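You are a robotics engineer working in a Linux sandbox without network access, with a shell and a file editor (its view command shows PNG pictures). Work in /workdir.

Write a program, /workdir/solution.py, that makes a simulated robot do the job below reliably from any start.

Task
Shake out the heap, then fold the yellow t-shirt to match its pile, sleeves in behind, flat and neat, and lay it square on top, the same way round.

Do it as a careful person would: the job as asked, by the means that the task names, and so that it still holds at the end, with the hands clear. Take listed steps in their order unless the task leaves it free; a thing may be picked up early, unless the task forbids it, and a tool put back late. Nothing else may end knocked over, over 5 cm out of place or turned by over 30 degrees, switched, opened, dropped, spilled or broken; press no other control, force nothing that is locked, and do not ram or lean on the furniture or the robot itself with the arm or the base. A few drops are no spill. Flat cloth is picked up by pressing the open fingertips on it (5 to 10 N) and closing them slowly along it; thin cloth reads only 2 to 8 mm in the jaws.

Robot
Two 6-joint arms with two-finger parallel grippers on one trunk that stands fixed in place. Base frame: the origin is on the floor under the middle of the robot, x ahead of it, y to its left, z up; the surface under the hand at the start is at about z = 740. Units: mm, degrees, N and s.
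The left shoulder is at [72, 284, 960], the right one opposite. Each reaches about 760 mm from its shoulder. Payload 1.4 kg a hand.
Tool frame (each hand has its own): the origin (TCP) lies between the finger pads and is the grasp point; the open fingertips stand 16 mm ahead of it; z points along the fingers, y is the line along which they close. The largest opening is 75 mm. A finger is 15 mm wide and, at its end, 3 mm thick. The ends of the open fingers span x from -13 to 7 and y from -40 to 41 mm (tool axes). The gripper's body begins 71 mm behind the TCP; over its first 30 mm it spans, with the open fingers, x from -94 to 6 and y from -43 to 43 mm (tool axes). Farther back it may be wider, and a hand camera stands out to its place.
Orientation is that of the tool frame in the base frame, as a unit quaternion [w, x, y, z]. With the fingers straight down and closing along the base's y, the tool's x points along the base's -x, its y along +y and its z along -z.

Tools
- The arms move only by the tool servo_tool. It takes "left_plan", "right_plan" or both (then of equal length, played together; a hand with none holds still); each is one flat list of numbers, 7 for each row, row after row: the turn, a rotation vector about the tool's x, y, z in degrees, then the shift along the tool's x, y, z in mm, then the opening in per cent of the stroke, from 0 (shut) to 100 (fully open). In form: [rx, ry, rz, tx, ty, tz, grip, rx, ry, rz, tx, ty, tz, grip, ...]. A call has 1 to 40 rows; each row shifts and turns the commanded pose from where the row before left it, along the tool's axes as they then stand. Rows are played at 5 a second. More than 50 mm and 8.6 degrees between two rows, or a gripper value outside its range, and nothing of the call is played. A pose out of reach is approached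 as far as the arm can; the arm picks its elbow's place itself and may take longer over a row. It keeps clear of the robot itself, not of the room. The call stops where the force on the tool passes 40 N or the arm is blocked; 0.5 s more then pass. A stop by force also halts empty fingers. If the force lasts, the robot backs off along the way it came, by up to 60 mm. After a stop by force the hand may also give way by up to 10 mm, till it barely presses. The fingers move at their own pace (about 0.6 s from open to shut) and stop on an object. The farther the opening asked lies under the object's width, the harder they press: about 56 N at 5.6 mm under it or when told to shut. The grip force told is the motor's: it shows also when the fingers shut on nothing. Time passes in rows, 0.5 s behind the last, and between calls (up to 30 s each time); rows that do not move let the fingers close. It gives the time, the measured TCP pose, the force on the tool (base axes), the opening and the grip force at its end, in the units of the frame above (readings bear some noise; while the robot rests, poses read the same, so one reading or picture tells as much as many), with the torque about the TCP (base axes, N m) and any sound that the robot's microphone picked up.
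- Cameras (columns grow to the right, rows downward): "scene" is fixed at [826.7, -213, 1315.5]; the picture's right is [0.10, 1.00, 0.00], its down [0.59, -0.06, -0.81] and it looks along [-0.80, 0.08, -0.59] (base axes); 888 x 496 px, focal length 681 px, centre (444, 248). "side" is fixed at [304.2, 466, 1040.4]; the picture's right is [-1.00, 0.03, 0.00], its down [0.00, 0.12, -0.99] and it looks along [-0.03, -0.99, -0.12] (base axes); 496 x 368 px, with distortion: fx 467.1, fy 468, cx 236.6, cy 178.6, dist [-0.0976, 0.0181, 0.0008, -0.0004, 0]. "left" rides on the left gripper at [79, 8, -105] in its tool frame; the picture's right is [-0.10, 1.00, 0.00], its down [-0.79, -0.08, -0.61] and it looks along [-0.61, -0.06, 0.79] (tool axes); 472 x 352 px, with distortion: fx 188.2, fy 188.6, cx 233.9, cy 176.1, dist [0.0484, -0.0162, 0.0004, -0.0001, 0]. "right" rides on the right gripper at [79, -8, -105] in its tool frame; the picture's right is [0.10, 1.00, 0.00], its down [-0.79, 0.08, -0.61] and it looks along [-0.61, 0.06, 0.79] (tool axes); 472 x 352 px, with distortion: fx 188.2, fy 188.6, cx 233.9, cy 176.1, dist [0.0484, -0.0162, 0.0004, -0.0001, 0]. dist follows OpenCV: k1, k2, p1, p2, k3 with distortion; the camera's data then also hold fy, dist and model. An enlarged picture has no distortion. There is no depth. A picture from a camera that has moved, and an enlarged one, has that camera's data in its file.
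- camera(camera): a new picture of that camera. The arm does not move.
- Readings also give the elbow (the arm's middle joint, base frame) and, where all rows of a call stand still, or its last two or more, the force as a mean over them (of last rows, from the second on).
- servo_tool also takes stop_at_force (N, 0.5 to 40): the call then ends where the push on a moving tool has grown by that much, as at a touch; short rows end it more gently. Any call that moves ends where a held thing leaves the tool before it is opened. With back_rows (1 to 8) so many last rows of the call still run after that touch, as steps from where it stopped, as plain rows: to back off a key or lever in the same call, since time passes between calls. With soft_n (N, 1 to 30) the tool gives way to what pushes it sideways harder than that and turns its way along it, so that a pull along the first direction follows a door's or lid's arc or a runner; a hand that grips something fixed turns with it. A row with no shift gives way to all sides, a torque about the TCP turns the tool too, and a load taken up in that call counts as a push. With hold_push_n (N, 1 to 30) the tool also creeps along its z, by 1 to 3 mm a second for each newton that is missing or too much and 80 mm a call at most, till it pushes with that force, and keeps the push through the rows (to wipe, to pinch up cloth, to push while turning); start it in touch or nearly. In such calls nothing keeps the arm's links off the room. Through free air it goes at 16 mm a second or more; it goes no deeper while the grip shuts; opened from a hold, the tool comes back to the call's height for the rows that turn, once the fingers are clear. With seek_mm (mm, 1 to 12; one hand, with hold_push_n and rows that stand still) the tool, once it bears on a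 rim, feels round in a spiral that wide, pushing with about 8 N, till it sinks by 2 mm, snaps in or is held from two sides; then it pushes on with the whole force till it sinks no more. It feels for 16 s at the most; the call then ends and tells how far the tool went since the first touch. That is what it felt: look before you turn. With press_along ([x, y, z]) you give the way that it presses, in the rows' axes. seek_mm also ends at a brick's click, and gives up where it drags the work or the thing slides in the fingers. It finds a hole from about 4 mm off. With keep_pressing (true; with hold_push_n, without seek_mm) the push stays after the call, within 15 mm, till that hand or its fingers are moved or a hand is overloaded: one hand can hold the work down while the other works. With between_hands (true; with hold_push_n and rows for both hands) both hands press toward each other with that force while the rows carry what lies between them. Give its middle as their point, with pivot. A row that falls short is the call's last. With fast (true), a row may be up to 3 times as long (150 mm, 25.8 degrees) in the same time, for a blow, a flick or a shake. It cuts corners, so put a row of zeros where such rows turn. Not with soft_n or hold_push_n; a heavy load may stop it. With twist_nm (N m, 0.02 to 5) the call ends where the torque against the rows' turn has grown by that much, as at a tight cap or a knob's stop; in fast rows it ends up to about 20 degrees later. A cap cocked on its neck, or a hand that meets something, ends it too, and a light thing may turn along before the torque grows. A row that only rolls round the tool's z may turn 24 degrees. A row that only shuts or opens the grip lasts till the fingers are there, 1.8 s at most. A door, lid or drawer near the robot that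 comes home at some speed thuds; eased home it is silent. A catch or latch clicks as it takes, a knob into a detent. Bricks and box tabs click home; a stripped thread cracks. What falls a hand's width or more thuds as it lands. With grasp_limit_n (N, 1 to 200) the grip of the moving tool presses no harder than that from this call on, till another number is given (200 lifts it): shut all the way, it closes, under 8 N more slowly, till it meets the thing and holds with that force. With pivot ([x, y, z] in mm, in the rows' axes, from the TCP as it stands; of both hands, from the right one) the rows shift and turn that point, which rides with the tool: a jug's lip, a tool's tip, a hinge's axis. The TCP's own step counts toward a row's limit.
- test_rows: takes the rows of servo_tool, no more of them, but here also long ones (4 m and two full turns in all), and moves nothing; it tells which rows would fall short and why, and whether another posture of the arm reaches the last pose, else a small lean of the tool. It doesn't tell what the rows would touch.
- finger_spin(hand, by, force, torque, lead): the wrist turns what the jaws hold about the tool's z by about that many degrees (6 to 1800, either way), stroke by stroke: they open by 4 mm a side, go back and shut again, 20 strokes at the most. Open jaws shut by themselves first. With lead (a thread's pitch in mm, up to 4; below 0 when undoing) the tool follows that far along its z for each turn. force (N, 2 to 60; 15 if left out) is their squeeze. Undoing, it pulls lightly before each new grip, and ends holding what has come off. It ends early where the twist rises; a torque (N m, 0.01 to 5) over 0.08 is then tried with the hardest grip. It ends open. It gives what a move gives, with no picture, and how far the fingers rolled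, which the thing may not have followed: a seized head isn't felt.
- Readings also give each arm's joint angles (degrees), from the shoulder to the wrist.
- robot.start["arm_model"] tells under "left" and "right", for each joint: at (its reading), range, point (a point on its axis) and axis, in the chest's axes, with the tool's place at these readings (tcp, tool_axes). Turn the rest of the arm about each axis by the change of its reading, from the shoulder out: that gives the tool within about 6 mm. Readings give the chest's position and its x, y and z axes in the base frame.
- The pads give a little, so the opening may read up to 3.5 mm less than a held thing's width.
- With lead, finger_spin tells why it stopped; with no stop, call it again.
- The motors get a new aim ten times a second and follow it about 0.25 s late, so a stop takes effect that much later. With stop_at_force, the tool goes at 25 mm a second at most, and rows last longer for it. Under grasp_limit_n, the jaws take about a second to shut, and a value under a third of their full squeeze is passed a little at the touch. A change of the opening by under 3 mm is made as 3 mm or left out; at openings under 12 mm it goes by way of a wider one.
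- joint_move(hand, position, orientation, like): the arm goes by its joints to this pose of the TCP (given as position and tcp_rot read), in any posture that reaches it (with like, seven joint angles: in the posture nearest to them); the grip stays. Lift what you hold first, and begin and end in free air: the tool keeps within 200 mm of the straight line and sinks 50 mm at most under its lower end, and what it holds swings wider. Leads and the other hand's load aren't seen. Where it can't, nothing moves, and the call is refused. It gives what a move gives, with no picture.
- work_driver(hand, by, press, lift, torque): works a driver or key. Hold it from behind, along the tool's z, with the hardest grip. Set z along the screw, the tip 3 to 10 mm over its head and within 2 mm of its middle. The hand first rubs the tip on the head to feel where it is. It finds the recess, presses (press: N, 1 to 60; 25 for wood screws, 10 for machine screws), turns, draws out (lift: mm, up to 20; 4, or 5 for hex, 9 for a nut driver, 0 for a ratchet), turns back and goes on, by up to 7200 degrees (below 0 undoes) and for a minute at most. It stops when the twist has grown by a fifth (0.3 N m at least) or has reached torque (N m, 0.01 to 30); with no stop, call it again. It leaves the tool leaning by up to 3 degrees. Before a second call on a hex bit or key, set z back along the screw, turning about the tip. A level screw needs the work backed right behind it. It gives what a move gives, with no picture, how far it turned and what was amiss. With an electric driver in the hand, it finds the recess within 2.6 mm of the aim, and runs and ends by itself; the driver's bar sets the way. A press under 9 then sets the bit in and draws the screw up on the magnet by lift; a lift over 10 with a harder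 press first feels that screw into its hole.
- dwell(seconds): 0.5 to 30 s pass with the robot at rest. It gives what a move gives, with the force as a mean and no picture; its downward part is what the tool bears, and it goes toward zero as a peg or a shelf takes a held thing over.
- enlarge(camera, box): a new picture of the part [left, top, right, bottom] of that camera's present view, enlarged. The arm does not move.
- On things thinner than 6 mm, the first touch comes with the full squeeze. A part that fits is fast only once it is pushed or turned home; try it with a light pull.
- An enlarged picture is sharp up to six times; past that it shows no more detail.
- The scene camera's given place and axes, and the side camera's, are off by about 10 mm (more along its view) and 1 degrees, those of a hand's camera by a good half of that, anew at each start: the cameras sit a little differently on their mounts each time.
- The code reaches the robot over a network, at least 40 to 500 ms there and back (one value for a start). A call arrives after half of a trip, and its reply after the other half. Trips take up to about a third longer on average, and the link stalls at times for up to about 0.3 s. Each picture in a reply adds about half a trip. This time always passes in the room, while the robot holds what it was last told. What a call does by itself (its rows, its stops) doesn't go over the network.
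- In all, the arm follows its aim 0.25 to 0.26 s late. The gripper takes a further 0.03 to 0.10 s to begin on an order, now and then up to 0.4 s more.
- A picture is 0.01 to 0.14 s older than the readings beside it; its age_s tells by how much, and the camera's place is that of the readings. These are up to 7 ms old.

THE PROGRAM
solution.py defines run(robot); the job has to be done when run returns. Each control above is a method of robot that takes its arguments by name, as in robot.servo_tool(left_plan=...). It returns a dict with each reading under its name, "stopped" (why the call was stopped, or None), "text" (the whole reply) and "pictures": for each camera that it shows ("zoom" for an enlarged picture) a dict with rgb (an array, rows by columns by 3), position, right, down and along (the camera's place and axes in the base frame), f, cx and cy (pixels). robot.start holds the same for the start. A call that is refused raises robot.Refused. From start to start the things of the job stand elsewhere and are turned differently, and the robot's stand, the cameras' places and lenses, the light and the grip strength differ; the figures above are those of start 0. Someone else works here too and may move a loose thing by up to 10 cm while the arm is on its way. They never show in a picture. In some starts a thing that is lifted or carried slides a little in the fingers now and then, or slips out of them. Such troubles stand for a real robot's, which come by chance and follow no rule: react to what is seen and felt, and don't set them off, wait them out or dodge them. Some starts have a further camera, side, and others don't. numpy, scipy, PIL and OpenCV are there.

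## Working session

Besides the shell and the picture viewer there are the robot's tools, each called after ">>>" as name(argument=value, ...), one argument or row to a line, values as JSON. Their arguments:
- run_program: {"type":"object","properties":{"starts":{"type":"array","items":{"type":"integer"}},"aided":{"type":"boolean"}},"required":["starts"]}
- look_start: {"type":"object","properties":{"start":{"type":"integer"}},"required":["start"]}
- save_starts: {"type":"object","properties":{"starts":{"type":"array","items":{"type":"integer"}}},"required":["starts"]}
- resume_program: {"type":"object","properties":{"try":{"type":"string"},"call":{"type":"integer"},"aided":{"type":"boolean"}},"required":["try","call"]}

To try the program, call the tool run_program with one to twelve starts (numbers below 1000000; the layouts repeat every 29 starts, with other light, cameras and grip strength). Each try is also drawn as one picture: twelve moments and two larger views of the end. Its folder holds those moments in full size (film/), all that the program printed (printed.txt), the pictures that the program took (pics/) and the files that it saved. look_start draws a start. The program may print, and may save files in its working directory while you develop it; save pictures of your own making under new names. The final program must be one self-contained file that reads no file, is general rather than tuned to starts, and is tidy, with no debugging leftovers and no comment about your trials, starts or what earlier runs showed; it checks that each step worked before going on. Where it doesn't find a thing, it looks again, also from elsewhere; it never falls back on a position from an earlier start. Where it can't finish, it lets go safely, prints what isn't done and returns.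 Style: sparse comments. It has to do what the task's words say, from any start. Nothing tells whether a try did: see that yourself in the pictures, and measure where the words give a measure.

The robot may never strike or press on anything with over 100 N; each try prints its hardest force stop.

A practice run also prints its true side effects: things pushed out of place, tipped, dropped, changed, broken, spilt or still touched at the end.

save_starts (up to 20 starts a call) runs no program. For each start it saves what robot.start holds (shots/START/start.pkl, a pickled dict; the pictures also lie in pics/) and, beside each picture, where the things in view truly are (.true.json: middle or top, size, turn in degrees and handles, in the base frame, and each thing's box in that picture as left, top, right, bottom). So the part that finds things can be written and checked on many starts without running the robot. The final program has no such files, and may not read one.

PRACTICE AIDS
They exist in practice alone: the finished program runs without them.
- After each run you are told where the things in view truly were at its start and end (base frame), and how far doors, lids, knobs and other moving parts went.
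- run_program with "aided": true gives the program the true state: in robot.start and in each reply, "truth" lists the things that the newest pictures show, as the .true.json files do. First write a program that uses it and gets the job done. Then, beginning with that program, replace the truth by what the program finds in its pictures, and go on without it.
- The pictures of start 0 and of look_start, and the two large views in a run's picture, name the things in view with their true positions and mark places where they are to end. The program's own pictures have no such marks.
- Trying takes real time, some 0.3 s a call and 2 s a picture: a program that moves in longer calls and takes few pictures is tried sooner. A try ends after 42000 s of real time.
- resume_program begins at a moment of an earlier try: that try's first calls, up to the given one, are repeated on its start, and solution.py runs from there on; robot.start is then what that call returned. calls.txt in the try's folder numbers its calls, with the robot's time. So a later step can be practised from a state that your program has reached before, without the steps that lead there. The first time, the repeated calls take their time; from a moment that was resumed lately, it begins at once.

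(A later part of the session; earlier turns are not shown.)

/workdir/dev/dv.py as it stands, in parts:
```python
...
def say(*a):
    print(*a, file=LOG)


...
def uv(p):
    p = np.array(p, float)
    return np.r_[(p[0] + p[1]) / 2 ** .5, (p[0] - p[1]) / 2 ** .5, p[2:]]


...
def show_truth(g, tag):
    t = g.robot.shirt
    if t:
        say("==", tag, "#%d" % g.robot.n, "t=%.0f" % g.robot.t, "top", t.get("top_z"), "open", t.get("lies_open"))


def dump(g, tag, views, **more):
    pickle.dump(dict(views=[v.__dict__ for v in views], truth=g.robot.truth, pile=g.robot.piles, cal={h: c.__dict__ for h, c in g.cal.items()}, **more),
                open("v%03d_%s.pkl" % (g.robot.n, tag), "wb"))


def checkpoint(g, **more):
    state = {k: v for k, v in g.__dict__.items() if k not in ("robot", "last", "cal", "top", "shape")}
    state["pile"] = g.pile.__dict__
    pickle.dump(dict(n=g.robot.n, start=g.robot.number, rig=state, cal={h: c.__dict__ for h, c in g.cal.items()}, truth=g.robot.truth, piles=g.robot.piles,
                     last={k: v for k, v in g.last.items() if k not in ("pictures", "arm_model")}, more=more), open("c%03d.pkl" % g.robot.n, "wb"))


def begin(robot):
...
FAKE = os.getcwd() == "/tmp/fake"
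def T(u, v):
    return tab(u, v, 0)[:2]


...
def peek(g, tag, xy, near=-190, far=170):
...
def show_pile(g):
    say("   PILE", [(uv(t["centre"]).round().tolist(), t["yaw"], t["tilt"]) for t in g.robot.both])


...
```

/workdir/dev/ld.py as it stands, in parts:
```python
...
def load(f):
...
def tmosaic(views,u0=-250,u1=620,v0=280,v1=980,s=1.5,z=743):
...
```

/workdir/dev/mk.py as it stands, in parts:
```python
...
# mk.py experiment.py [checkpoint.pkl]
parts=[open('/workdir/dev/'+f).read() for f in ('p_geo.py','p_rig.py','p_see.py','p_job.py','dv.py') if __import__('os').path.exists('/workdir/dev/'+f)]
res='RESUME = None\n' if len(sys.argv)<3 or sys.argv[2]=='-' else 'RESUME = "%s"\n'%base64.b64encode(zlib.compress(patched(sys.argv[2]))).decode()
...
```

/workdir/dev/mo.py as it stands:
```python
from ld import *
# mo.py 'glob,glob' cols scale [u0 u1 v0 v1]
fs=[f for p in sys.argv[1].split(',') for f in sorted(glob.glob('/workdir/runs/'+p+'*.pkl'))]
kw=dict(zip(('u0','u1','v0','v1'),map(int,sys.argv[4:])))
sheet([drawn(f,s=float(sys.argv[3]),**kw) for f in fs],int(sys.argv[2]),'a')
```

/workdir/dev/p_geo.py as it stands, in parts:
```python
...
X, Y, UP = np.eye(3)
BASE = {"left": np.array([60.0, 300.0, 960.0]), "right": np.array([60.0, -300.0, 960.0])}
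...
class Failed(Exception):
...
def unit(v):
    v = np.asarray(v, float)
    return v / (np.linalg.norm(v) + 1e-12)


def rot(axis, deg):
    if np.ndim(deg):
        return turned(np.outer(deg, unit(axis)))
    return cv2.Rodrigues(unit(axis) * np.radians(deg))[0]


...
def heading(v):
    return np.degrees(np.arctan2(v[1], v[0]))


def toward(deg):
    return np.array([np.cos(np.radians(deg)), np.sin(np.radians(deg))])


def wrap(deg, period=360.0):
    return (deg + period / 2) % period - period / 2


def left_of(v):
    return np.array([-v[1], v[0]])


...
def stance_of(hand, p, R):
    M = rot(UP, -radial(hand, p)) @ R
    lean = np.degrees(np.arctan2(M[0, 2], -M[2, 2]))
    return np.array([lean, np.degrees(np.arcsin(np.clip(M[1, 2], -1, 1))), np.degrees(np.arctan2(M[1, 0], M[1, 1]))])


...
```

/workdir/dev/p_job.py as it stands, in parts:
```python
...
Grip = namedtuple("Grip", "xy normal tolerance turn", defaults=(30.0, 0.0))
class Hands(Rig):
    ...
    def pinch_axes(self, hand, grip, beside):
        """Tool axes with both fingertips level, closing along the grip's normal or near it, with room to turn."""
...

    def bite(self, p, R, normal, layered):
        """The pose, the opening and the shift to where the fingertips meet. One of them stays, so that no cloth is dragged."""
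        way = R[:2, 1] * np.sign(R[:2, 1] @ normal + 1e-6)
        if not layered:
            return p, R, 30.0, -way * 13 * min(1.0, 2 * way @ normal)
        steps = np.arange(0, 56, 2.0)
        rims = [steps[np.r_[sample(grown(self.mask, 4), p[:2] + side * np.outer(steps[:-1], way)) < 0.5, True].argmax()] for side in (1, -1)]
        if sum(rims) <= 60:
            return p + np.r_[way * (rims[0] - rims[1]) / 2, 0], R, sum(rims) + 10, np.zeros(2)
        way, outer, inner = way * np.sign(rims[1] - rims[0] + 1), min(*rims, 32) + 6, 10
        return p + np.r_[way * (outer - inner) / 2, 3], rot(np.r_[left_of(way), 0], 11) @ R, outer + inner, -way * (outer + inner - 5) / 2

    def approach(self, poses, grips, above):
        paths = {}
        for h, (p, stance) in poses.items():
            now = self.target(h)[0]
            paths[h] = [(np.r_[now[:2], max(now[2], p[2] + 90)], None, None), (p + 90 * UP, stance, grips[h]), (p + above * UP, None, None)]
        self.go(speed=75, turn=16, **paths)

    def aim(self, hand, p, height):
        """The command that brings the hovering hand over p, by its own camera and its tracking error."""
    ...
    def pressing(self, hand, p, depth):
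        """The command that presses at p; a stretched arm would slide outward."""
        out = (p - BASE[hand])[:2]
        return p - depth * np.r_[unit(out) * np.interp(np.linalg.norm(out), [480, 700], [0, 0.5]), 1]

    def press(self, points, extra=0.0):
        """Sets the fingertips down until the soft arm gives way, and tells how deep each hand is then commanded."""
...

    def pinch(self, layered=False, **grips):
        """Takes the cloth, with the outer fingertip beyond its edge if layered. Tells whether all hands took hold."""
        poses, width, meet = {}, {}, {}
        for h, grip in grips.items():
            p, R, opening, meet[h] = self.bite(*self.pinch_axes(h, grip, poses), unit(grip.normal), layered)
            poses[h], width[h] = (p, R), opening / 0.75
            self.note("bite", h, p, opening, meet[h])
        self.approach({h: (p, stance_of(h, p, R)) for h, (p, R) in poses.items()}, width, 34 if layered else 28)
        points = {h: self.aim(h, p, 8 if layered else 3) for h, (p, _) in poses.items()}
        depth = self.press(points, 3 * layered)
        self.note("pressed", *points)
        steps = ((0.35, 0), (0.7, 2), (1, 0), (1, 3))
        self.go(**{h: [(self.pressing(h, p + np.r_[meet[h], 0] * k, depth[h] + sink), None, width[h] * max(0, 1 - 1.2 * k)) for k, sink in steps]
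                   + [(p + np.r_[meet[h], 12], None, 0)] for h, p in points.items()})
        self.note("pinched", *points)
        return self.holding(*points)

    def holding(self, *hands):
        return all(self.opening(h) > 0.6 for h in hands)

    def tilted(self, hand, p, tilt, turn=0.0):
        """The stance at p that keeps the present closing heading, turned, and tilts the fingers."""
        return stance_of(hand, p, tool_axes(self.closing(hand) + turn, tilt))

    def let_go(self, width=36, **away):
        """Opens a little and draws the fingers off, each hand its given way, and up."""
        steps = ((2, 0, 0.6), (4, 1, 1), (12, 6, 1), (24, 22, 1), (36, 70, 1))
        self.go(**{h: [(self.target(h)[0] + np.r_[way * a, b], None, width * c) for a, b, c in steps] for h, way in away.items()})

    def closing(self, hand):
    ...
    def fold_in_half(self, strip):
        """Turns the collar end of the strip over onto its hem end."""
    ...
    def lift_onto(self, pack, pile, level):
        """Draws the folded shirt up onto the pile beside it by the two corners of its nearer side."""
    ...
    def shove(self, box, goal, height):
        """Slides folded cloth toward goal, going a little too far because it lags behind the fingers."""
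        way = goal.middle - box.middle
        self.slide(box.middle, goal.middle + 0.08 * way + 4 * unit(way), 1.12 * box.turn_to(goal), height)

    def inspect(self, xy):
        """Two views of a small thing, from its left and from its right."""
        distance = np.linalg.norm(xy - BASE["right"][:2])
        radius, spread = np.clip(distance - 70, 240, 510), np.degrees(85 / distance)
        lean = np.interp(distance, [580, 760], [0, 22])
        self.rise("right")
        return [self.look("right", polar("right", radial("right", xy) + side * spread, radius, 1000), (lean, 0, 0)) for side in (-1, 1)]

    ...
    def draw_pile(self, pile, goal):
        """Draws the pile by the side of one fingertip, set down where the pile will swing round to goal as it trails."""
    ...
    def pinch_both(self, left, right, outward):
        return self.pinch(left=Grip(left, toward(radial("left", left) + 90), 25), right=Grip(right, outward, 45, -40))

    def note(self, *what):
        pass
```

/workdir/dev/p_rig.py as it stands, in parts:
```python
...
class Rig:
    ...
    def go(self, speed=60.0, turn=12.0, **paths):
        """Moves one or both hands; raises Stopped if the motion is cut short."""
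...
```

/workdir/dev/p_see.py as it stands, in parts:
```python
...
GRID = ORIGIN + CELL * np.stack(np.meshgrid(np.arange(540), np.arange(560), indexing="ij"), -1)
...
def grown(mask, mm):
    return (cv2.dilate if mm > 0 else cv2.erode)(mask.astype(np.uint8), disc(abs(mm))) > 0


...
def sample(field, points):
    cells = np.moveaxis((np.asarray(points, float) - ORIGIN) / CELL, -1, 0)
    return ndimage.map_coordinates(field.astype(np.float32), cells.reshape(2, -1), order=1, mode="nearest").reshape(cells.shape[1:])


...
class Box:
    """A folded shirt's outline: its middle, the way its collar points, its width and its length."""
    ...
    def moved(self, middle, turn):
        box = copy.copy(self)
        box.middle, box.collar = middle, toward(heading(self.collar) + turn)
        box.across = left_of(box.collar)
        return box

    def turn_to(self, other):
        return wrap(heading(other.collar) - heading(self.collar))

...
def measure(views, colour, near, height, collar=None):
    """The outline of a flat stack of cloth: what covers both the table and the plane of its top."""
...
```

>>> resume_program(
  try="036_start3",
  call=165,
  aided=true,
)

```text
start 3: the program ran to its end; ended at 237 s after 31 calls; force stops 0; side effects: none; picture: runs/037_start3/film.png
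truly, at the start (base frame, mm): yellow t-shirt middle [398.0, -245.0, 773.0], its own corners (two of the hem, then the upper outer ends) [[473.0, -299.0, 750.0], [434.0, -225.0, 741.0], [389.0, -142.0, 745.0], [367.0, -335.0, 741.0]], the middle of its top edge [311.0, -214.0, 745.0], 21% lying open; steel pot middle [198.0, -467.0, 768.0], turned 135.0 degrees; door middle [475.0, 546.0, 999.0], turned to 0.0 degrees (shut 0.0, open 100.0); brass sieve middle [136.0, -508.0, 764.0], turned 135.0 degrees; door lever middle [679.0, 342.0, 1021.0], turned to -0.0 degrees (shut 0.0, open 40.0); splash ring middle [98.0, -567.0, 747.0], turned 135.0 degrees; washer lid middle [19.0, -589.0, 750.0], turned 135.0 degrees; wooden caddy middle [251.0, -675.0, 756.0], turned -135.0 degrees
truly, at the end (base frame, mm): yellow t-shirt middle [421.0, -299.0, 748.0], its own corners (two of the hem, then the upper outer ends) [[543.0, -426.0, 758.0], [513.0, -431.0, 754.0], [351.0, -194.0, 759.0], [337.0, -215.0, 749.0]], the middle of its top edge [316.0, -169.0, 737.0], 51% lying open; folded yellow t-shirt middle [746.0, -26.0, 770.0], turned -132.0 degrees; folded yellow t-shirt middle [744.0, -19.0, 750.0], turned -134.0 degrees; steel pot middle [198.0, -467.0, 768.0], turned 135.0 degrees; brass sieve middle [136.0, -508.0, 764.0], turned 135.0 degrees
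truly, parts that move: door turns from 0 (shut) to 100 (open) degrees: 0 at the start, 0 to 0 on the way, 0 at the end; door lever turns from 0 (shut) to 40 (open) degrees: -0 at the start, -0 to -0 on the way, -0 at the end
```

```bash
cd /workdir/dev; grep -v "bite" ../runs/037_start3/log.txt | cut -c1-130; python3 mo.py '037_start3/v' 3 0.9 -150 340 320 680
```

```text
pressed  #167 t=200.6 r uv [ 92. 590. 743.] err [ 5.  3. 12.] F [-0.  1.  6.] open 75.1 st [ 0. -0. -0.]
slid     #169 t=203.7 r uv [ 99. 463. 743.] err [19. 15. 11.] F [1. 2. 7.] open 74.7 st [ 0. -0.  0.]
== strip2 #175 t=209 top 773.0 open 0.51
[ 99. 461.] [205. 371.] 2.5113601684570312
    aim left [ 2. -0.] 0.95 [ 7. -1.  9.]
    aim right [4. 4.] 0.96 [0. 5. 8.]
pressed  #179 t=214.5 l uv [277. 393. 746.] err [ 6.  7. 21.] F [ 1. -3.  9.] open 31.8 st [ 22.  -6. -15.]
pressed  #179 t=214.5 r uv [266. 555. 744.] err [ 5. -0. 20.] F [-0. -1.  7.] open 30.3 st [  2.   6. -98.]
pinched  #180 t=216.2 l uv [262. 393. 756.] err [ 3. -0. -1.] F [ 0. -3. -0.] open 0.0 st [ 22.  -6. -15.]
pinched  #180 t=216.2 r uv [252. 550. 747.] err [ 0. -2. -9.] F [ 2.  1. -0.] open 1.9 st [  2.   6. -98.]
== half #185 t=221 top 773.0 open 0.54
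[108. 478.] [203. 372.] 188.1301040649414 0.8071824382055448
pressed  #189 t=227.1 r uv [112. 482. 741.] err [ 3.  3. 12.] F [0. 0. 5.] open 74.7 st [ 0. -0. 59.]
slid     #191 t=232.1 r uv [ 88. 538. 741.] err [ 2. -1. 12.] F [1. 1. 8.] open 74.7 st [  0.  -0. -59.]
== turned #196 t=236 top 773.0 open 0.51
[ 77. 534.] [203. 374.] 100.98065185546875 0.8329234891847219
```

View /workdir/v/a.jpg

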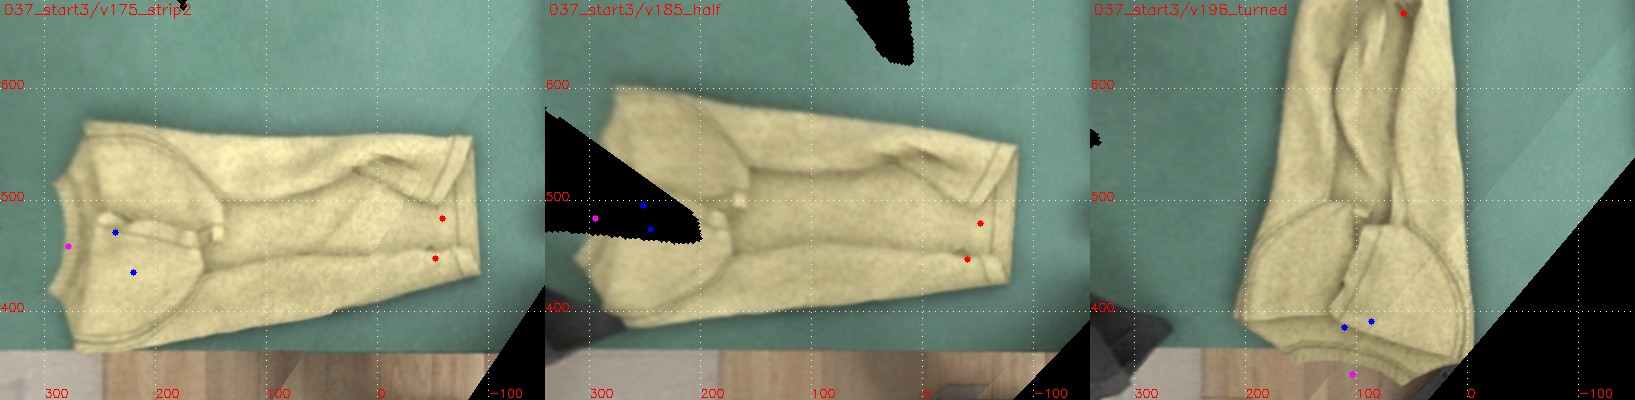

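```bash
cd /workdir/dev; python3 - <<'E'
s=open('p_job.py').read()
a=s.index("    def bite(self")
b=s.index("    def approach(self")
s=s[:a]+'''    def bite(self, p, R, normal, layered, deeper):
        """The pose, the opening and the shift to where the fingertips meet. One of them stays, so that no cloth is dragged."""
        way = R[:2, 1] * np.sign(R[:2, 1] @ normal + 1e-6)
        if not layered:
            return p - np.r_[normal * deeper, 0], R, 30.0, -way * 13 * min(1.0, 2 * way @ normal)
        steps = np.arange(0, 56, 2.0)
        rims = [steps[np.r_[sample(grown(self.mask, 4), p[:2] + side * np.outer(steps[:-1], way)) < 0.5, True].argmax()] for side in (1, -1)]
        if sum(rims) <= 60:
            return p + np.r_[way * (rims[0] - rims[1]) / 2 - normal * deeper, 0], R, sum(rims) + 10, np.zeros(2)
        way, outer, inner = way * np.sign(rims[1] - rims[0] + 1), min(*rims, 32) + 4 - deeper, 14 + deeper
        tilted = rot(np.r_[left_of(way), 0], 9 - deeper / 2) @ R
        return p + np.r_[way * (outer - inner) / 2, 3], tilted, outer + inner, -way * (outer + inner - 5) / 2

'''+s[b:]
a=s.index("    def pinch(self")
b=s.index("    def holding(self")
s=s[:a]+'''    def pinch(self, layered=False, **grips):
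        """Takes the cloth, with the outer fingertip beyond its edge if layered. A hand that misses bites deeper."""
        chosen = {}
        for h, grip in grips.items():
            chosen[h] = self.pinch_axes(h, grip, chosen)
        empty = list(grips)
        for deeper in (0, 7, 14):
            self.close_on({h: self.bite(*chosen[h], unit(grips[h].normal), layered, deeper) for h in empty}, layered)
            empty = [h for h in grips if not self.holding(h)]
            if not empty:
                return
        raise Failed("the fingers did not catch the cloth")

    def close_on(self, bites, layered):
        width = {h: opening / 0.75 for h, (_, _, opening, _) in bites.items()}
        meet = {h: np.r_[shift, 0] for h, (*_, shift) in bites.items()}
        self.approach({h: (p, stance_of(h, p, R)) for h, (p, R, *_) in bites.items()}, width, 34 if layered else 28)
        points = {h: self.aim(h, p, 8 if layered else 3) for h, (p, *_) in bites.items()}
        depth = self.press(points, 3 * layered)
        self.note("pressed", *points)
        lead = {h: layered * abs(left_of((p - BASE[h])[:2]) @ unit(meet[h][:2]) / 600) ** 2 for h, p in points.items()}
        steps = ((0.35, 0.6, 0), (0.7, 1, 2), (1, 0.8, 0), (1, 0.3, 3))
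        self.go(**{h: [(self.pressing(h, p + meet[h] * (k + ahead * lead[h]), depth[h] + sink), None, width[h] * max(0, 1 - 1.2 * k))
                       for k, ahead, sink in steps] for h, p in points.items()})
        self.note("closed", *points)
        self.go(**{h: [(p + meet[h] + 12 * UP, None, 0)] for h, p in points.items()})
        self.note("pinched", *points)

'''+s[b:]
import re
s=re.sub(r"if not (self\.pinch\(.*\)):\n            return False\n", r"\1\n", s)
s=s.replace("        return self.pinch(left=Grip(left","        self.pinch(left=Grip(left")
open('p_job.py','w').write(s)
E
cat > e38.py <<'E'


def run(robot):
    g, _ = begin(robot)
    strip = Box(g.mask, g.along)
    g.fold_in_half(strip)
    views = peek(g, "half", strip.middle - 100 * strip.collar, -100, 100)
    pack = Box(g.mask, -strip.collar)
    say(uv(pack.middle), pack.size, 45 - heading(pack.collar), pack.fill)
    if pack.size[1] > 260:
        return
    goal = pack.moved(T(90, 530), wrap(heading(g.into) - heading(pack.collar)))
    g.shove(pack, goal, 16)
    peek(g, "turned", goal.middle, -100, 100)
    pack = Box(g.mask, g.into)
    say(uv(pack.middle), pack.size, 45 - heading(pack.collar), pack.fill)
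E
python3 mk.py e38.py ../runs/037_start3/c175.pkl && python3 fake.py 3 | tail -5; head -8 /tmp/fake/log.txt | cut -c1-150
```

```text
start 3 time 240.1
    aim left [0. 0.] 1.0 [ 5. -3. -5.]
    aim right [0. 0.] 1.0 [-2.  4.  3.]
pressed  #179 t=213.3 l uv [272. 391. 745.] err [ 1.  6. 20.] F [ 0.  0. 24.] open 34.0 st [ 22.  -4. -15.]
pressed  #179 t=213.3 r uv [256. 551. 744.] err [ 1. -4. 19.] F [ 0.  0. 15.] open 32.0 st [  1.  11. -98.]
closed   #180 t=214.7 l uv [254. 394. 745.] err [ 1.  6. 23.] F [ 0.  0. 27.] open 3 st [ 22.  -4. -15.]
closed   #180 t=214.7 r uv [245. 545. 744.] err [ 1. -4. 22.] F [ 0.  0. 18.] open 3 st [  1.  11. -98.]
pinched  #181 t=215.5 l uv [258. 398. 753.] err [ 1.  6. -5.] F [0. 0. 0.] open 3 st [ 22.  -4. -15.]
pinched  #181 t=215.5 r uv [246. 546. 759.] err [ 1. -4.  3.] F [0. 0. 0.] open 3 st [  1.  11. -98.]
```

>>> resume_program(
  try="037_start3",
  call=175,
  aided=true,
)

```text
start 3: the program ran to its end; ended at 244 s after 25 calls; force stops 0; side effects: none; picture: runs/038_start3/film.png
truly, at the start (base frame, mm): yellow t-shirt middle [398.0, -245.0, 773.0], its own corners (two of the hem, then the upper outer ends) [[473.0, -299.0, 750.0], [434.0, -225.0, 741.0], [389.0, -142.0, 745.0], [367.0, -335.0, 741.0]], the middle of its top edge [311.0, -214.0, 745.0], 21% lying open; steel pot middle [198.0, -467.0, 768.0], turned 135.0 degrees; door middle [475.0, 546.0, 999.0], turned to 0.0 degrees (shut 0.0, open 100.0); brass sieve middle [136.0, -508.0, 764.0], turned 135.0 degrees; door lever middle [679.0, 342.0, 1021.0], turned to -0.0 degrees (shut 0.0, open 40.0); splash ring middle [98.0, -567.0, 747.0], turned 135.0 degrees; washer lid middle [19.0, -589.0, 750.0], turned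 135.0 degrees; wooden caddy middle [251.0, -675.0, 756.0], turned -135.0 degrees
truly, at the end (base frame, mm): yellow t-shirt middle [437.0, -307.0, 753.0], its own corners (two of the hem, then the upper outer ends) [[510.0, -338.0, 753.0], [457.0, -370.0, 749.0], [474.0, -331.0, 746.0], [473.0, -335.0, 753.0]], the middle of its top edge [514.0, -356.0, 747.0], 30% lying open; steel pot middle [198.0, -467.0, 768.0], turned 135.0 degrees; door middle [475.0, 546.0, 999.0], turned to 0.0 degrees (shut 0.0, open 100.0); door lever middle [679.0, 342.0, 1021.0], turned to -0.0 degrees (shut 0.0, open 40.0); brass sieve middle [136.0, -508.0, 764.0], turned 135.0 degrees
truly, parts that move: door turns from 0 (shut) to 100 (open) degrees: 0 at the start, 0 to 0 on the way, 0 at the end; door lever turns from 0 (shut) to 40 (open) degrees: -0 at the start, -0 to -0 on the way, -0 at the end
```

```bash
cd /workdir/dev; grep -v "bite" ../runs/038_start3/log.txt | cut -c1-130; python3 mo.py '038_start3/v' 3 0.7 -150 300 320 680
```

```text
    aim left [ 2. -0.] 0.95 [7. 0. 9.]
    aim right [4. 2.] 0.97 [-0.  4.  4.]
pressed  #179 t=214.1 l uv [272. 394. 745.] err [ 4.  6. 20.] F [ 1. -0.  9.] open 34.0 st [ 22.  -4. -15.]
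pressed  #179 t=214.1 r uv [263. 555. 745.] err [ 6. -1. 20.] F [-1. -2.  6.] open 32.6 st [  1.  11. -98.]
closed   #180 t=215.8 l uv [253. 407. 746.] err [ 2. 16. 24.] F [ 1. -1.  4.] open 2.2 st [ 22.  -4. -15.]
closed   #180 t=215.8 r uv [262. 555. 744.] err [16.  5. 21.] F [ 0. -0.  8.] open 1.9 st [  1.  11. -98.]
pinched  #181 t=216.8 l uv [253. 396. 753.] err [-1.  1. -5.] F [-0. -2.  0.] open 2.2 st [ 22.  -4. -15.]
pinched  #181 t=216.8 r uv [245. 547. 749.] err [-3. -4. -7.] F [ 2.  1. -1.] open 1.9 st [  1.  11. -98.]
halved   #182 t=220.3 l uv [-52. 419. 771.] err [ 4.  7. 13.] F [ 1. -1.  2.] open 2.2 st [ 47. -25. -30.]
halved   #182 t=220.3 r uv [-53. 571. 763.] err [4. 2. 5.] F [0. 1. 1.] open 1.9 st [   0.   -0. -108.]
== half #189 t=229 top 778.0 open 0.31
[-25. 514.] [221. 195.] 190.00797653198242 0.9360903256435491
pressed  #193 t=235.0 r uv [-24. 514. 747.] err [ 4.  2. 11.] F [ 0. -1.  7.] open 75.1 st [ 0. -0. 48.]
slid     #195 t=239.1 r uv [104. 534. 746.] err [-4.  6.  9.] F [-2. -1.  3.] open 75.1 st [  0.  -0. -48.]
== turned #200 t=243 top 777.0 open 0.3
[103. 540.] [216. 192.] 84.95755004882814 0.9346358463837385
```

View /workdir/v/a.jpg

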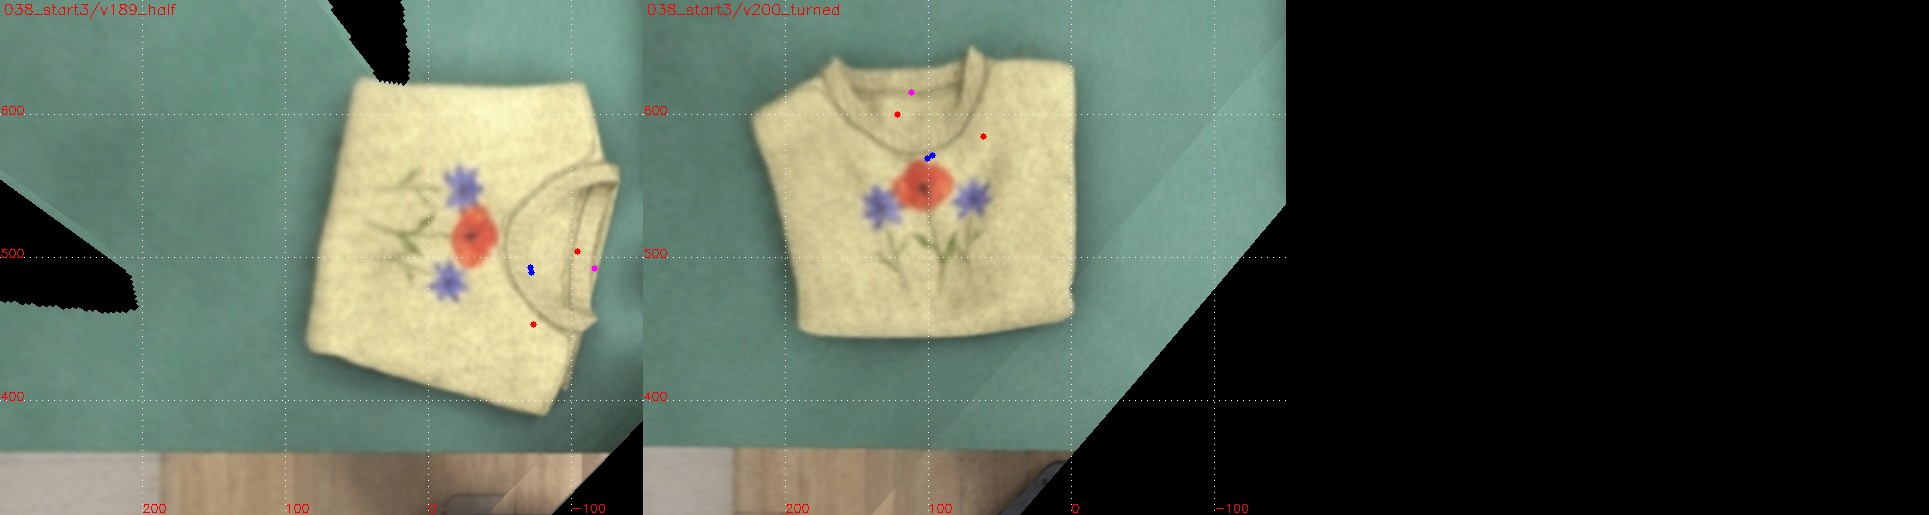

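```bash
cd /workdir/dev; cat > e39.py <<'E'


def boxed(g, tag, near, height, collar=None):
    views = g.inspect(near)
    dump(g, tag, views)
    show_pile(g)
    if FAKE:
        b = g.pile.moved(near, 0)
        b.mask = g.mask
        return b
    b = measure(views, g.colour, near, height, collar)
    say("==", tag, "#%d" % g.robot.n, uv(b.middle), "theta %.0f" % (45 - heading(b.collar)), b.size, "fill %.2f" % b.fill)
    return b


def run(robot):
    g, _ = begin(robot)
    g.level = 41.0
    pack = Box(g.mask, g.into)
    g.shove(pack, pack.moved(T(70, 530), wrap(heading(g.into) - heading(pack.collar))), 16)
    home = pile = boxed(g, "pile", g.pile.middle, g.level)
    goal = pile.moved(T(325, 530), wrap(heading(g.into) - heading(pile.collar)))
    for _ in range(3):
        g.draw_pile(pile, goal)
        pile = boxed(g, "pile", goal.middle, g.level)
        if np.linalg.norm(pile.middle - goal.middle) < 22 and abs(pile.turn_to(goal)) < 9:
            break
    pack = boxed(g, "pack", T(70, 530), 22, g.into)
    checkpoint(g, home=home.__dict__, pile=pile.__dict__, pack=pack.__dict__)
E
python3 mk.py e39.py ../runs/038_start3/c200.pkl && python3 fake.py 3 | tail -5; grep -v PILE /tmp/fake/log.txt | head -8 | cut -c1-150
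```

```text
start 3 time 272.59999999999997
pressed  #204 t=248.6 r uv [103. 541. 741.] err [-1. -5. 14.] F [ 0.  0. 10.] open 75.0 st [ 0. -0. -1.]
slid     #206 t=250.8 r uv [ 64. 528. 741.] err [-1. -5. 14.] F [0. 0. 9.] open 75.0 st [ 0. -0.  1.]
on pile  #216 t=261.6 r uv [429. 529. 748.] err [-1. -6. 10.] F [ 0.  0. 12.] open 3 st [58. -0. 90.]
drawn    #217 t=264.4 r uv [266. 519. 748.] err [-1. -5.  9.] F [ 0.  0. 11.] open 3 st [58. -0. 90.]
```

>>> resume_program(
  try="038_start3",
  call=200,
  aided=true,
)

```text
start 3: the program ran to its end; ended at 273 s after 23 calls; force stops 0; side effects: tee pile was pushed out of place; picture: runs/039_start3/film.png
truly, at the start (base frame, mm): yellow t-shirt middle [398.0, -245.0, 773.0], its own corners (two of the hem, then the upper outer ends) [[473.0, -299.0, 750.0], [434.0, -225.0, 741.0], [389.0, -142.0, 745.0], [367.0, -335.0, 741.0]], the middle of its top edge [311.0, -214.0, 745.0], 21% lying open; steel pot middle [198.0, -467.0, 768.0], turned 135.0 degrees; door middle [475.0, 546.0, 999.0], turned to 0.0 degrees (shut 0.0, open 100.0); brass sieve middle [136.0, -508.0, 764.0], turned 135.0 degrees; door lever middle [679.0, 342.0, 1021.0], turned to -0.0 degrees (shut 0.0, open 40.0); splash ring middle [98.0, -567.0, 747.0], turned 135.0 degrees; washer lid middle [19.0, -589.0, 750.0], turned 135.0 degrees; wooden caddy middle [251.0, -675.0, 756.0], turned -135.0 degrees
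truly, at the end (base frame, mm): yellow t-shirt middle [407.0, -326.0, 752.0], its own corners (two of the hem, then the upper outer ends) [[476.0, -363.0, 753.0], [421.0, -391.0, 748.0], [441.0, -353.0, 746.0], [440.0, -357.0, 753.0]], the middle of its top edge [478.0, -381.0, 747.0], 30% lying open; steel pot middle [198.0, -467.0, 768.0], turned 135.0 degrees; door middle [475.0, 546.0, 999.0], turned to 0.0 degrees (shut 0.0, open 100.0); folded yellow t-shirt middle [614.0, -140.0, 770.0], turned -138.0 degrees; door lever middle [679.0, 342.0, 1021.0], turned to -0.0 degrees (shut 0.0, open 40.0); folded yellow t-shirt middle [616.0, -130.0, 750.0], turned -141.0 degrees; brass sieve middle [136.0, -508.0, 764.0], turned 135.0 degrees
truly, parts that move: door turns from 0 (shut) to 100 (open) degrees: 0 at the start, 0 to 0 on the way, 0 at the end; door lever turns from 0 (shut) to 40 (open) degrees: -0 at the start, -0 to -0 on the way, -0 at the end
```

```bash
cd /workdir/dev; cat ../runs/039_start3/log.txt | cut -c1-150; cat t_meas.py | head -30; python3 t_meas.py $(cd ../runs; ls 039_start3/v*pile*.pkl | sed 's/.pkl//')
```

```text
pressed  #203 t=248.1 r uv [103. 540. 747.] err [ 6.  3. 11.] F [1. 1. 4.] open 75.1 st [ 0. -0. -1.]
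slid     #205 t=250.4 r uv [ 66. 532. 746.] err [20. 15. 10.] F [2. 0. 7.] open 74.7 st [ 0. -0.  1.]
   PILE [([509.0, 546.0, 770.0], -132.0, 0), ([513.0, 540.0, 750.0], -134.0, 0)]
== pile #211 [509. 550.] theta 87 [158. 191.] fill 0.95
on pile  #213 t=260.3 r uv [457. 545. 778.] err [ 9.  2. 21.] F [-0. -0.  1.] open 0.0 st [58. -0. 90.]
drawn    #214 t=263.3 r uv [282. 525. 773.] err [13.  2. 16.] F [2. 0. 1.] open 0.0 st [58. -0. 90.]
   PILE [([335.0, 533.0, 770.0], -138.0, 0), ([344.0, 528.0, 750.0], -141.0, 0)]
== pile #219 [339. 541.] theta 94 [161. 190.] fill 0.94
   PILE [([335.0, 533.0, 770.0], -138.0, 0), ([344.0, 528.0, 750.0], -141.0, 0)]
== pack #223 [ 66. 528.] theta 91 [205. 184.] fill 0.94
from ld import *
ims=[]
for f in sys.argv[1:]:
    d=load(glob.glob('/workdir/runs/'+f+'*.pkl')[0]); V=d['views']
    cal=load(glob.glob('/workdir/runs/'+f.split('/')[0]+'/v*cal.pkl')[0]); col=table_colour(cal['views'])
    c=uv(d['pile']['centre']).round()
    row=[cv2.resize(v.rgb,(402,300)) for v in V]
    for h in (2,41):
        t=TopView(V,col,h); im=t.rgb.copy(); im[edge(t.cloth)]=(255,0,0)
        im,pt=uvview(im,c[0]-200,c[0]+200,c[1]-150,c[1]+150,1.0)
        k=toward(d['pile']['yaw']+90); P=np.array(d['pile']['centre'][:2])
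        cv2.polylines(im,[np.array([pt(P+k*a*99.5+left_of(k)*b*90) for a,b in((1,1),(1,-1),(-1,-1),(-1,1))])],True,(0,0,255))
        row.append(im)
    ims.append(np.hstack(row))
cv2.imwrite('/workdir/v/a.jpg',np.vstack(ims)[...,::-1])Traceback (most recent call last):
  File "/workdir/dev/t_meas.py", line 5, in <module>
    cal=load(glob.glob('/workdir/runs/'+f.split('/')[0]+'/v*cal.pkl')[0]); col=table_colour(cal['views'])
             ~~~~~~~~~~~~~~~~~~~~~~~~~~~~~~~~~~~~~~~~~~~~~~~~~~~~~~~~^^^
IndexError: list index out of range
```

View /workdir/v/a.jpg

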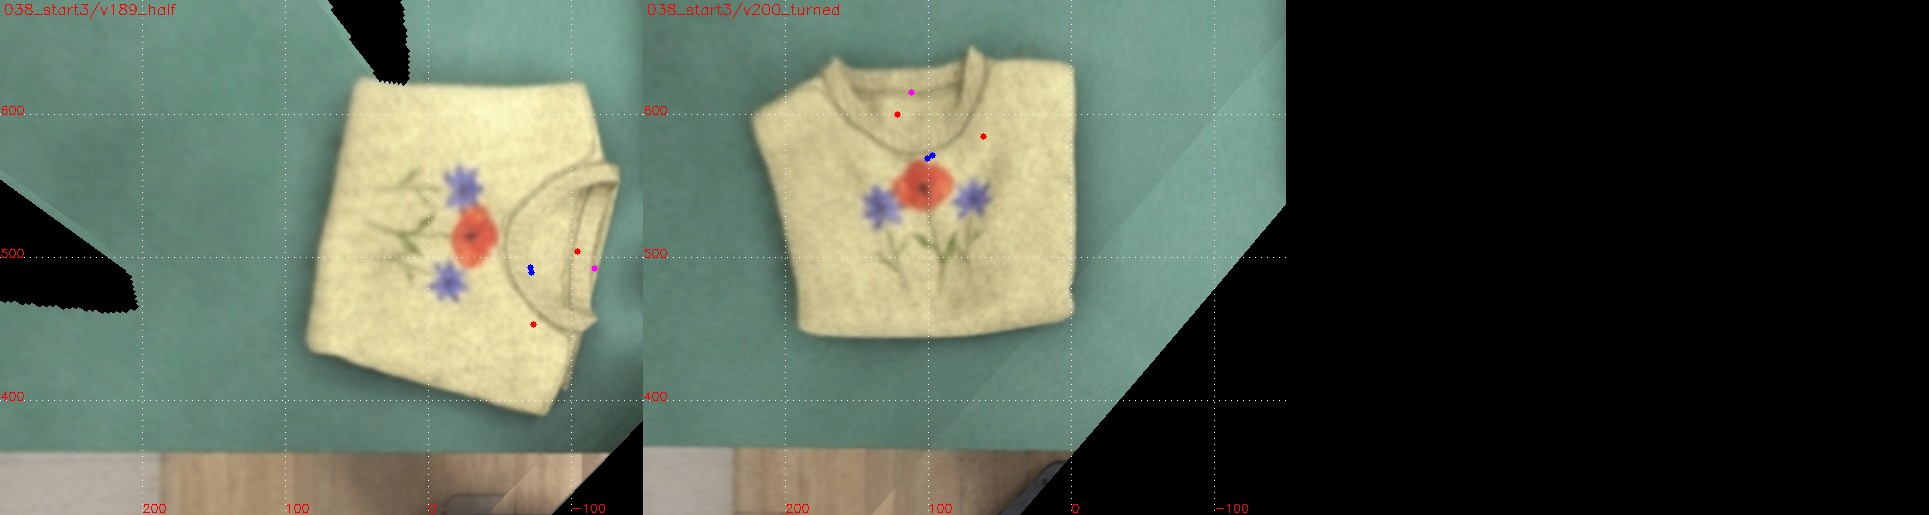

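```bash
cd /workdir/dev; cat >> dv.py <<'E'


def boxed(g, tag, near, height, collar=None):
    views = g.inspect(near)
    dump(g, tag, views)
    show_pile(g)
    show_truth(g, tag)
    if FAKE:
        b = g.pile.moved(near, 0)
        b.mask = g.mask
        return b
    b = measure(views, g.colour, near, height, collar)
    say("==", tag, "#%d" % g.robot.n, uv(b.middle), "theta %.0f" % (45 - heading(b.collar)), b.size, "fill %.2f" % b.fill)
    return b


def unbox(d):
    b = Box.__new__(Box)
    b.__dict__.update(d)
    return b
E
cat > e40.py <<'E'


def run(robot):
    g, more = begin(robot)
    home, pile, pack = (unbox(more[k]) for k in ("home", "pile", "pack"))
    g.mask, g.cloth = pack.mask, GRID[pack.mask]
    g.lift_onto(pack, pile, g.level)
    top = boxed(g, "stack", pile.middle, g.level + 20, pile.collar)
    checkpoint(g, home=home.__dict__, pile=pile.__dict__, pack=top.__dict__)
E
cat > st.py <<'E'
from ld import *
# st.py TRY/vNNN height : raw views and a top view at that height with the true pile
ims=[]
for f in sys.argv[2:]:
    d=load(glob.glob('/workdir/runs/'+f+'*.pkl')[0]); V=d['views']
    c=uv(d['pile']['centre']).round()
    row=[cv2.resize(v.rgb[20:260,76:396],(533,400),interpolation=cv2.INTER_CUBIC) for v in (V[0],V[-1])]
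    im,pt=tmosaic(V,int(c[0]-170),int(c[0]+170),int(c[1]-150),int(c[1]+150),.75,740+float(sys.argv[1]))
    k=toward(d['pile']['yaw']+90); P=np.array(d['pile']['centre'][:2])
    cv2.polylines(im,[np.array([pt(P+k*a*99.5+left_of(k)*b*90) for a,b in((1,1),(1,-1),(-1,-1),(-1,1))])],True,(0,0,255))
    t=d['truth'].get('yellow t-shirt')
    if t:
        cv2.polylines(im,[np.array([pt(p) for p in t['corners']])],True,(255,0,0))
        for p in t['own_corners'][:2]: cv2.circle(im,pt(p),3,(255,0,0),-1)
    ims.append(np.hstack(row+[im[:400]]))
cv2.imwrite('/workdir/v/a.jpg',np.vstack(ims)[...,::-1])
E
python3 mk.py e40.py ../runs/039_start3/c223.pkl && python3 fake.py 3 | tail -5; grep -v PILE /tmp/fake/log.txt | head -12 | cut -c1-150
```

```text
    aim left [0. 0.] 1.0 [ -8.   2. -11.]
    aim right [0. 0.] 1.0 [1. 4. 1.]
pressed  #227 t=276.6 l uv [148. 450. 748.] err [-3. -8. 25.] F [ 0.  0. 38.] open 42.0 st [ 37.  -1. -14.]
pressed  #227 t=276.6 r uv [152. 597. 740.] err [ 3. -2. 13.] F [0. 0. 9.] open 38.0 st [-4.  8. 68.]
closed   #228 t=278.0 l uv [124. 449. 748.] err [-3. -8. 28.] F [ 0.  0. 41.] open 3 st [ 37.  -1. -14.]
closed   #228 t=278.0 r uv [136. 590. 740.] err [ 3. -2. 16.] F [ 0.  0. 12.] open 3 st [-4.  8. 68.]Traceback (most recent call last):
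  File "/workdir/dev/fake.py", line 53, in <module>
    f=Fake(int(n)); S.run(f); print('start',n,'time',f.t)
                    ~~~~~^^^
  File "/workdir/solution.py", line 1289, in run
    g.lift_onto(pack, pile, g.level)
    ~~~~~~~~~~~^^^^^^^^^^^^^^^^^^^^^
  File "/workdir/solution.py", line 954, in lift_onto
    self.pinch(True, **{h: Grip(extreme(self.cloth, out[h] + ahead, 27), ahead + 0.3 * out[h]) for h in BASE})
    ~~~~~~~~~~^^^^^^^^^^^^^^^^^^^^^^^^^^^^^^^^^^^^^^^^^^^^^^^^^^^^^^^^^^^^^^^^^^^^^^^^^^^^^^^^^^^^^^^^^^^^^^^^
  File "/workdir/solution.py", line 774, in pinch
    self.close_on({h: self.bite(*chosen[h], unit(grips[h].normal), layered, deeper) for h in empty}, layered)
    ~~~~~~~~~~~~~^^^^^^^^^^^^^^^^^^^^^^^^^^^^^^^^^^^^^^^^^^^^^^^^^^^^^^^^^^^^^^^^^^^^^^^^^^^^^^^^^^^^^^^^^^^^
  File "/workdir/solution.py", line 792, in close_on
    self.go(**{h: [(p + meet[h] + 12 * UP, None, 0)] for h, p in points.items()})
    ~~~~~~~^^^^^^^^^^^^^^^^^^^^^^^^^^^^^^^^^^^^^^^^^^^^^^^^^^^^^^^^^^^^^^^^^^^^^^
  File "/workdir/solution.py", line 408, in go
    rows, poses = self.rows(paths, speed, turn)
                  ~~~~~~~~~^^^^^^^^^^^^^^^^^^^^
  File "/workdir/solution.py", line 386, in rows
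    raise Stopped("the arms would come too close")
sol.Stopped: the arms would come too close
```

>>> resume_program(
  try="039_start3",
  call=223,
  aided=true,
)

```text
start 3: the program crashed; ended at 280 s after 6 calls; force stops 0; side effects: tee pile was pushed out of place; tee is still touched; picture: runs/040_start3/film.png
truly, at the start (base frame, mm): yellow t-shirt middle [398.0, -245.0, 773.0], its own corners (two of the hem, then the upper outer ends) [[473.0, -299.0, 750.0], [434.0, -225.0, 741.0], [389.0, -142.0, 745.0], [367.0, -335.0, 741.0]], the middle of its top edge [311.0, -214.0, 745.0], 21% lying open; steel pot middle [198.0, -467.0, 768.0], turned 135.0 degrees; door middle [475.0, 546.0, 999.0], turned to 0.0 degrees (shut 0.0, open 100.0); brass sieve middle [136.0, -508.0, 764.0], turned 135.0 degrees; door lever middle [679.0, 342.0, 1021.0], turned to -0.0 degrees (shut 0.0, open 40.0); splash ring middle [98.0, -567.0, 747.0], turned 135.0 degrees; washer lid middle [19.0, -589.0, 750.0], turned 135.0 degrees; wooden caddy middle [251.0, -675.0, 756.0], turned -135.0 degrees
truly, at the end (base frame, mm): yellow t-shirt middle [409.0, -326.0, 752.0], its own corners (two of the hem, then the upper outer ends) [[480.0, -359.0, 753.0], [430.0, -389.0, 749.0], [447.0, -349.0, 745.0], [448.0, -354.0, 754.0]], the middle of its top edge [487.0, -374.0, 747.0], 29% lying open; folded yellow t-shirt middle [614.0, -140.0, 770.0], turned -138.0 degrees; folded yellow t-shirt middle [616.0, -130.0, 750.0], turned -141.0 degrees; steel pot middle [198.0, -467.0, 768.0], turned 135.0 degrees; wooden caddy middle [251.0, -675.0, 756.0], turned -135.0 degrees
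truly, parts that move: door turns from 0 (shut) to 100 (open) degrees: 0 at the start, 0 to 0 on the way, 0 at the end; door lever turns from 0 (shut) to 40 (open) degrees: -0 at the start, -0 to -0 on the way, -0 at the end
Traceback (most recent call last):
  File "solution.py", line 1289, in run
    g.lift_onto(pack, pile, g.level)
    ~~~~~~~~~~~^^^^^^^^^^^^^^^^^^^^^
  File "solution.py", line 961, in lift_onto
    self.go(speed=20, **self.both(rows))
    ~~~~~~~^^^^^^^^^^^^^^^^^^^^^^^^^^^^^
  File "solution.py", line 408, in go
    rows, poses = self.rows(paths, speed, turn)
                  ~~~~~~~~~^^^^^^^^^^^^^^^^^^^^
  File "solution.py", line 386, in rows
    raise Stopped("the arms would come too close")
<run_path>.Stopped: the arms would come too close
```

```bash
cd /workdir/dev; cat ../runs/040_start3/log.txt | cut -c1-150; python3 st.py 55 040_start3/v
```

```text
    aim left [-2. -2.] 0.98 [ 4. -5. 14.]
    aim right [ 6. -4.] 0.95 [ 1. -2.  6.]
pressed  #227 t=277.4 l uv [144. 460. 750.] err [-0. 16. 26.] F [ 1. -0.  2.] open 42.2 st [ 37.  -1. -14.]
pressed  #227 t=277.4 r uv [154. 601. 745.] err [ 1. -0. 18.] F [-2. -2.  4.] open 38.5 st [-4.  8. 68.]
closed   #228 t=278.9 l uv [119. 466. 751.] err [-2. 22. 30.] F [ 1. -1.  3.] open 4.4 st [ 37.  -1. -14.]
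closed   #228 t=278.9 r uv [148. 597. 744.] err [11.  3. 20.] F [-1.  2.  8.] open 2.6 st [-4.  8. 68.]
pinched  #229 t=279.7 l uv [125. 456. 758.] err [ 0.  2. -2.] F [-0. -2.  0.] open 4.4 st [ 37.  -1. -14.]
pinched  #229 t=279.7 r uv [140. 589. 749.] err [ 2. -5. -7.] F [ 1.  1. -1.] open 2.6 st [-4.  8. 68.]Traceback (most recent call last):
  File "/workdir/dev/st.py", line 5, in <module>
    d=load(glob.glob('/workdir/runs/'+f+'*.pkl')[0]); V=d['views']
           ~~~~~~~~~~~~~~~~~~~~~~~~~~~~~~~~~~~~~^^^
IndexError: list index out of range
```

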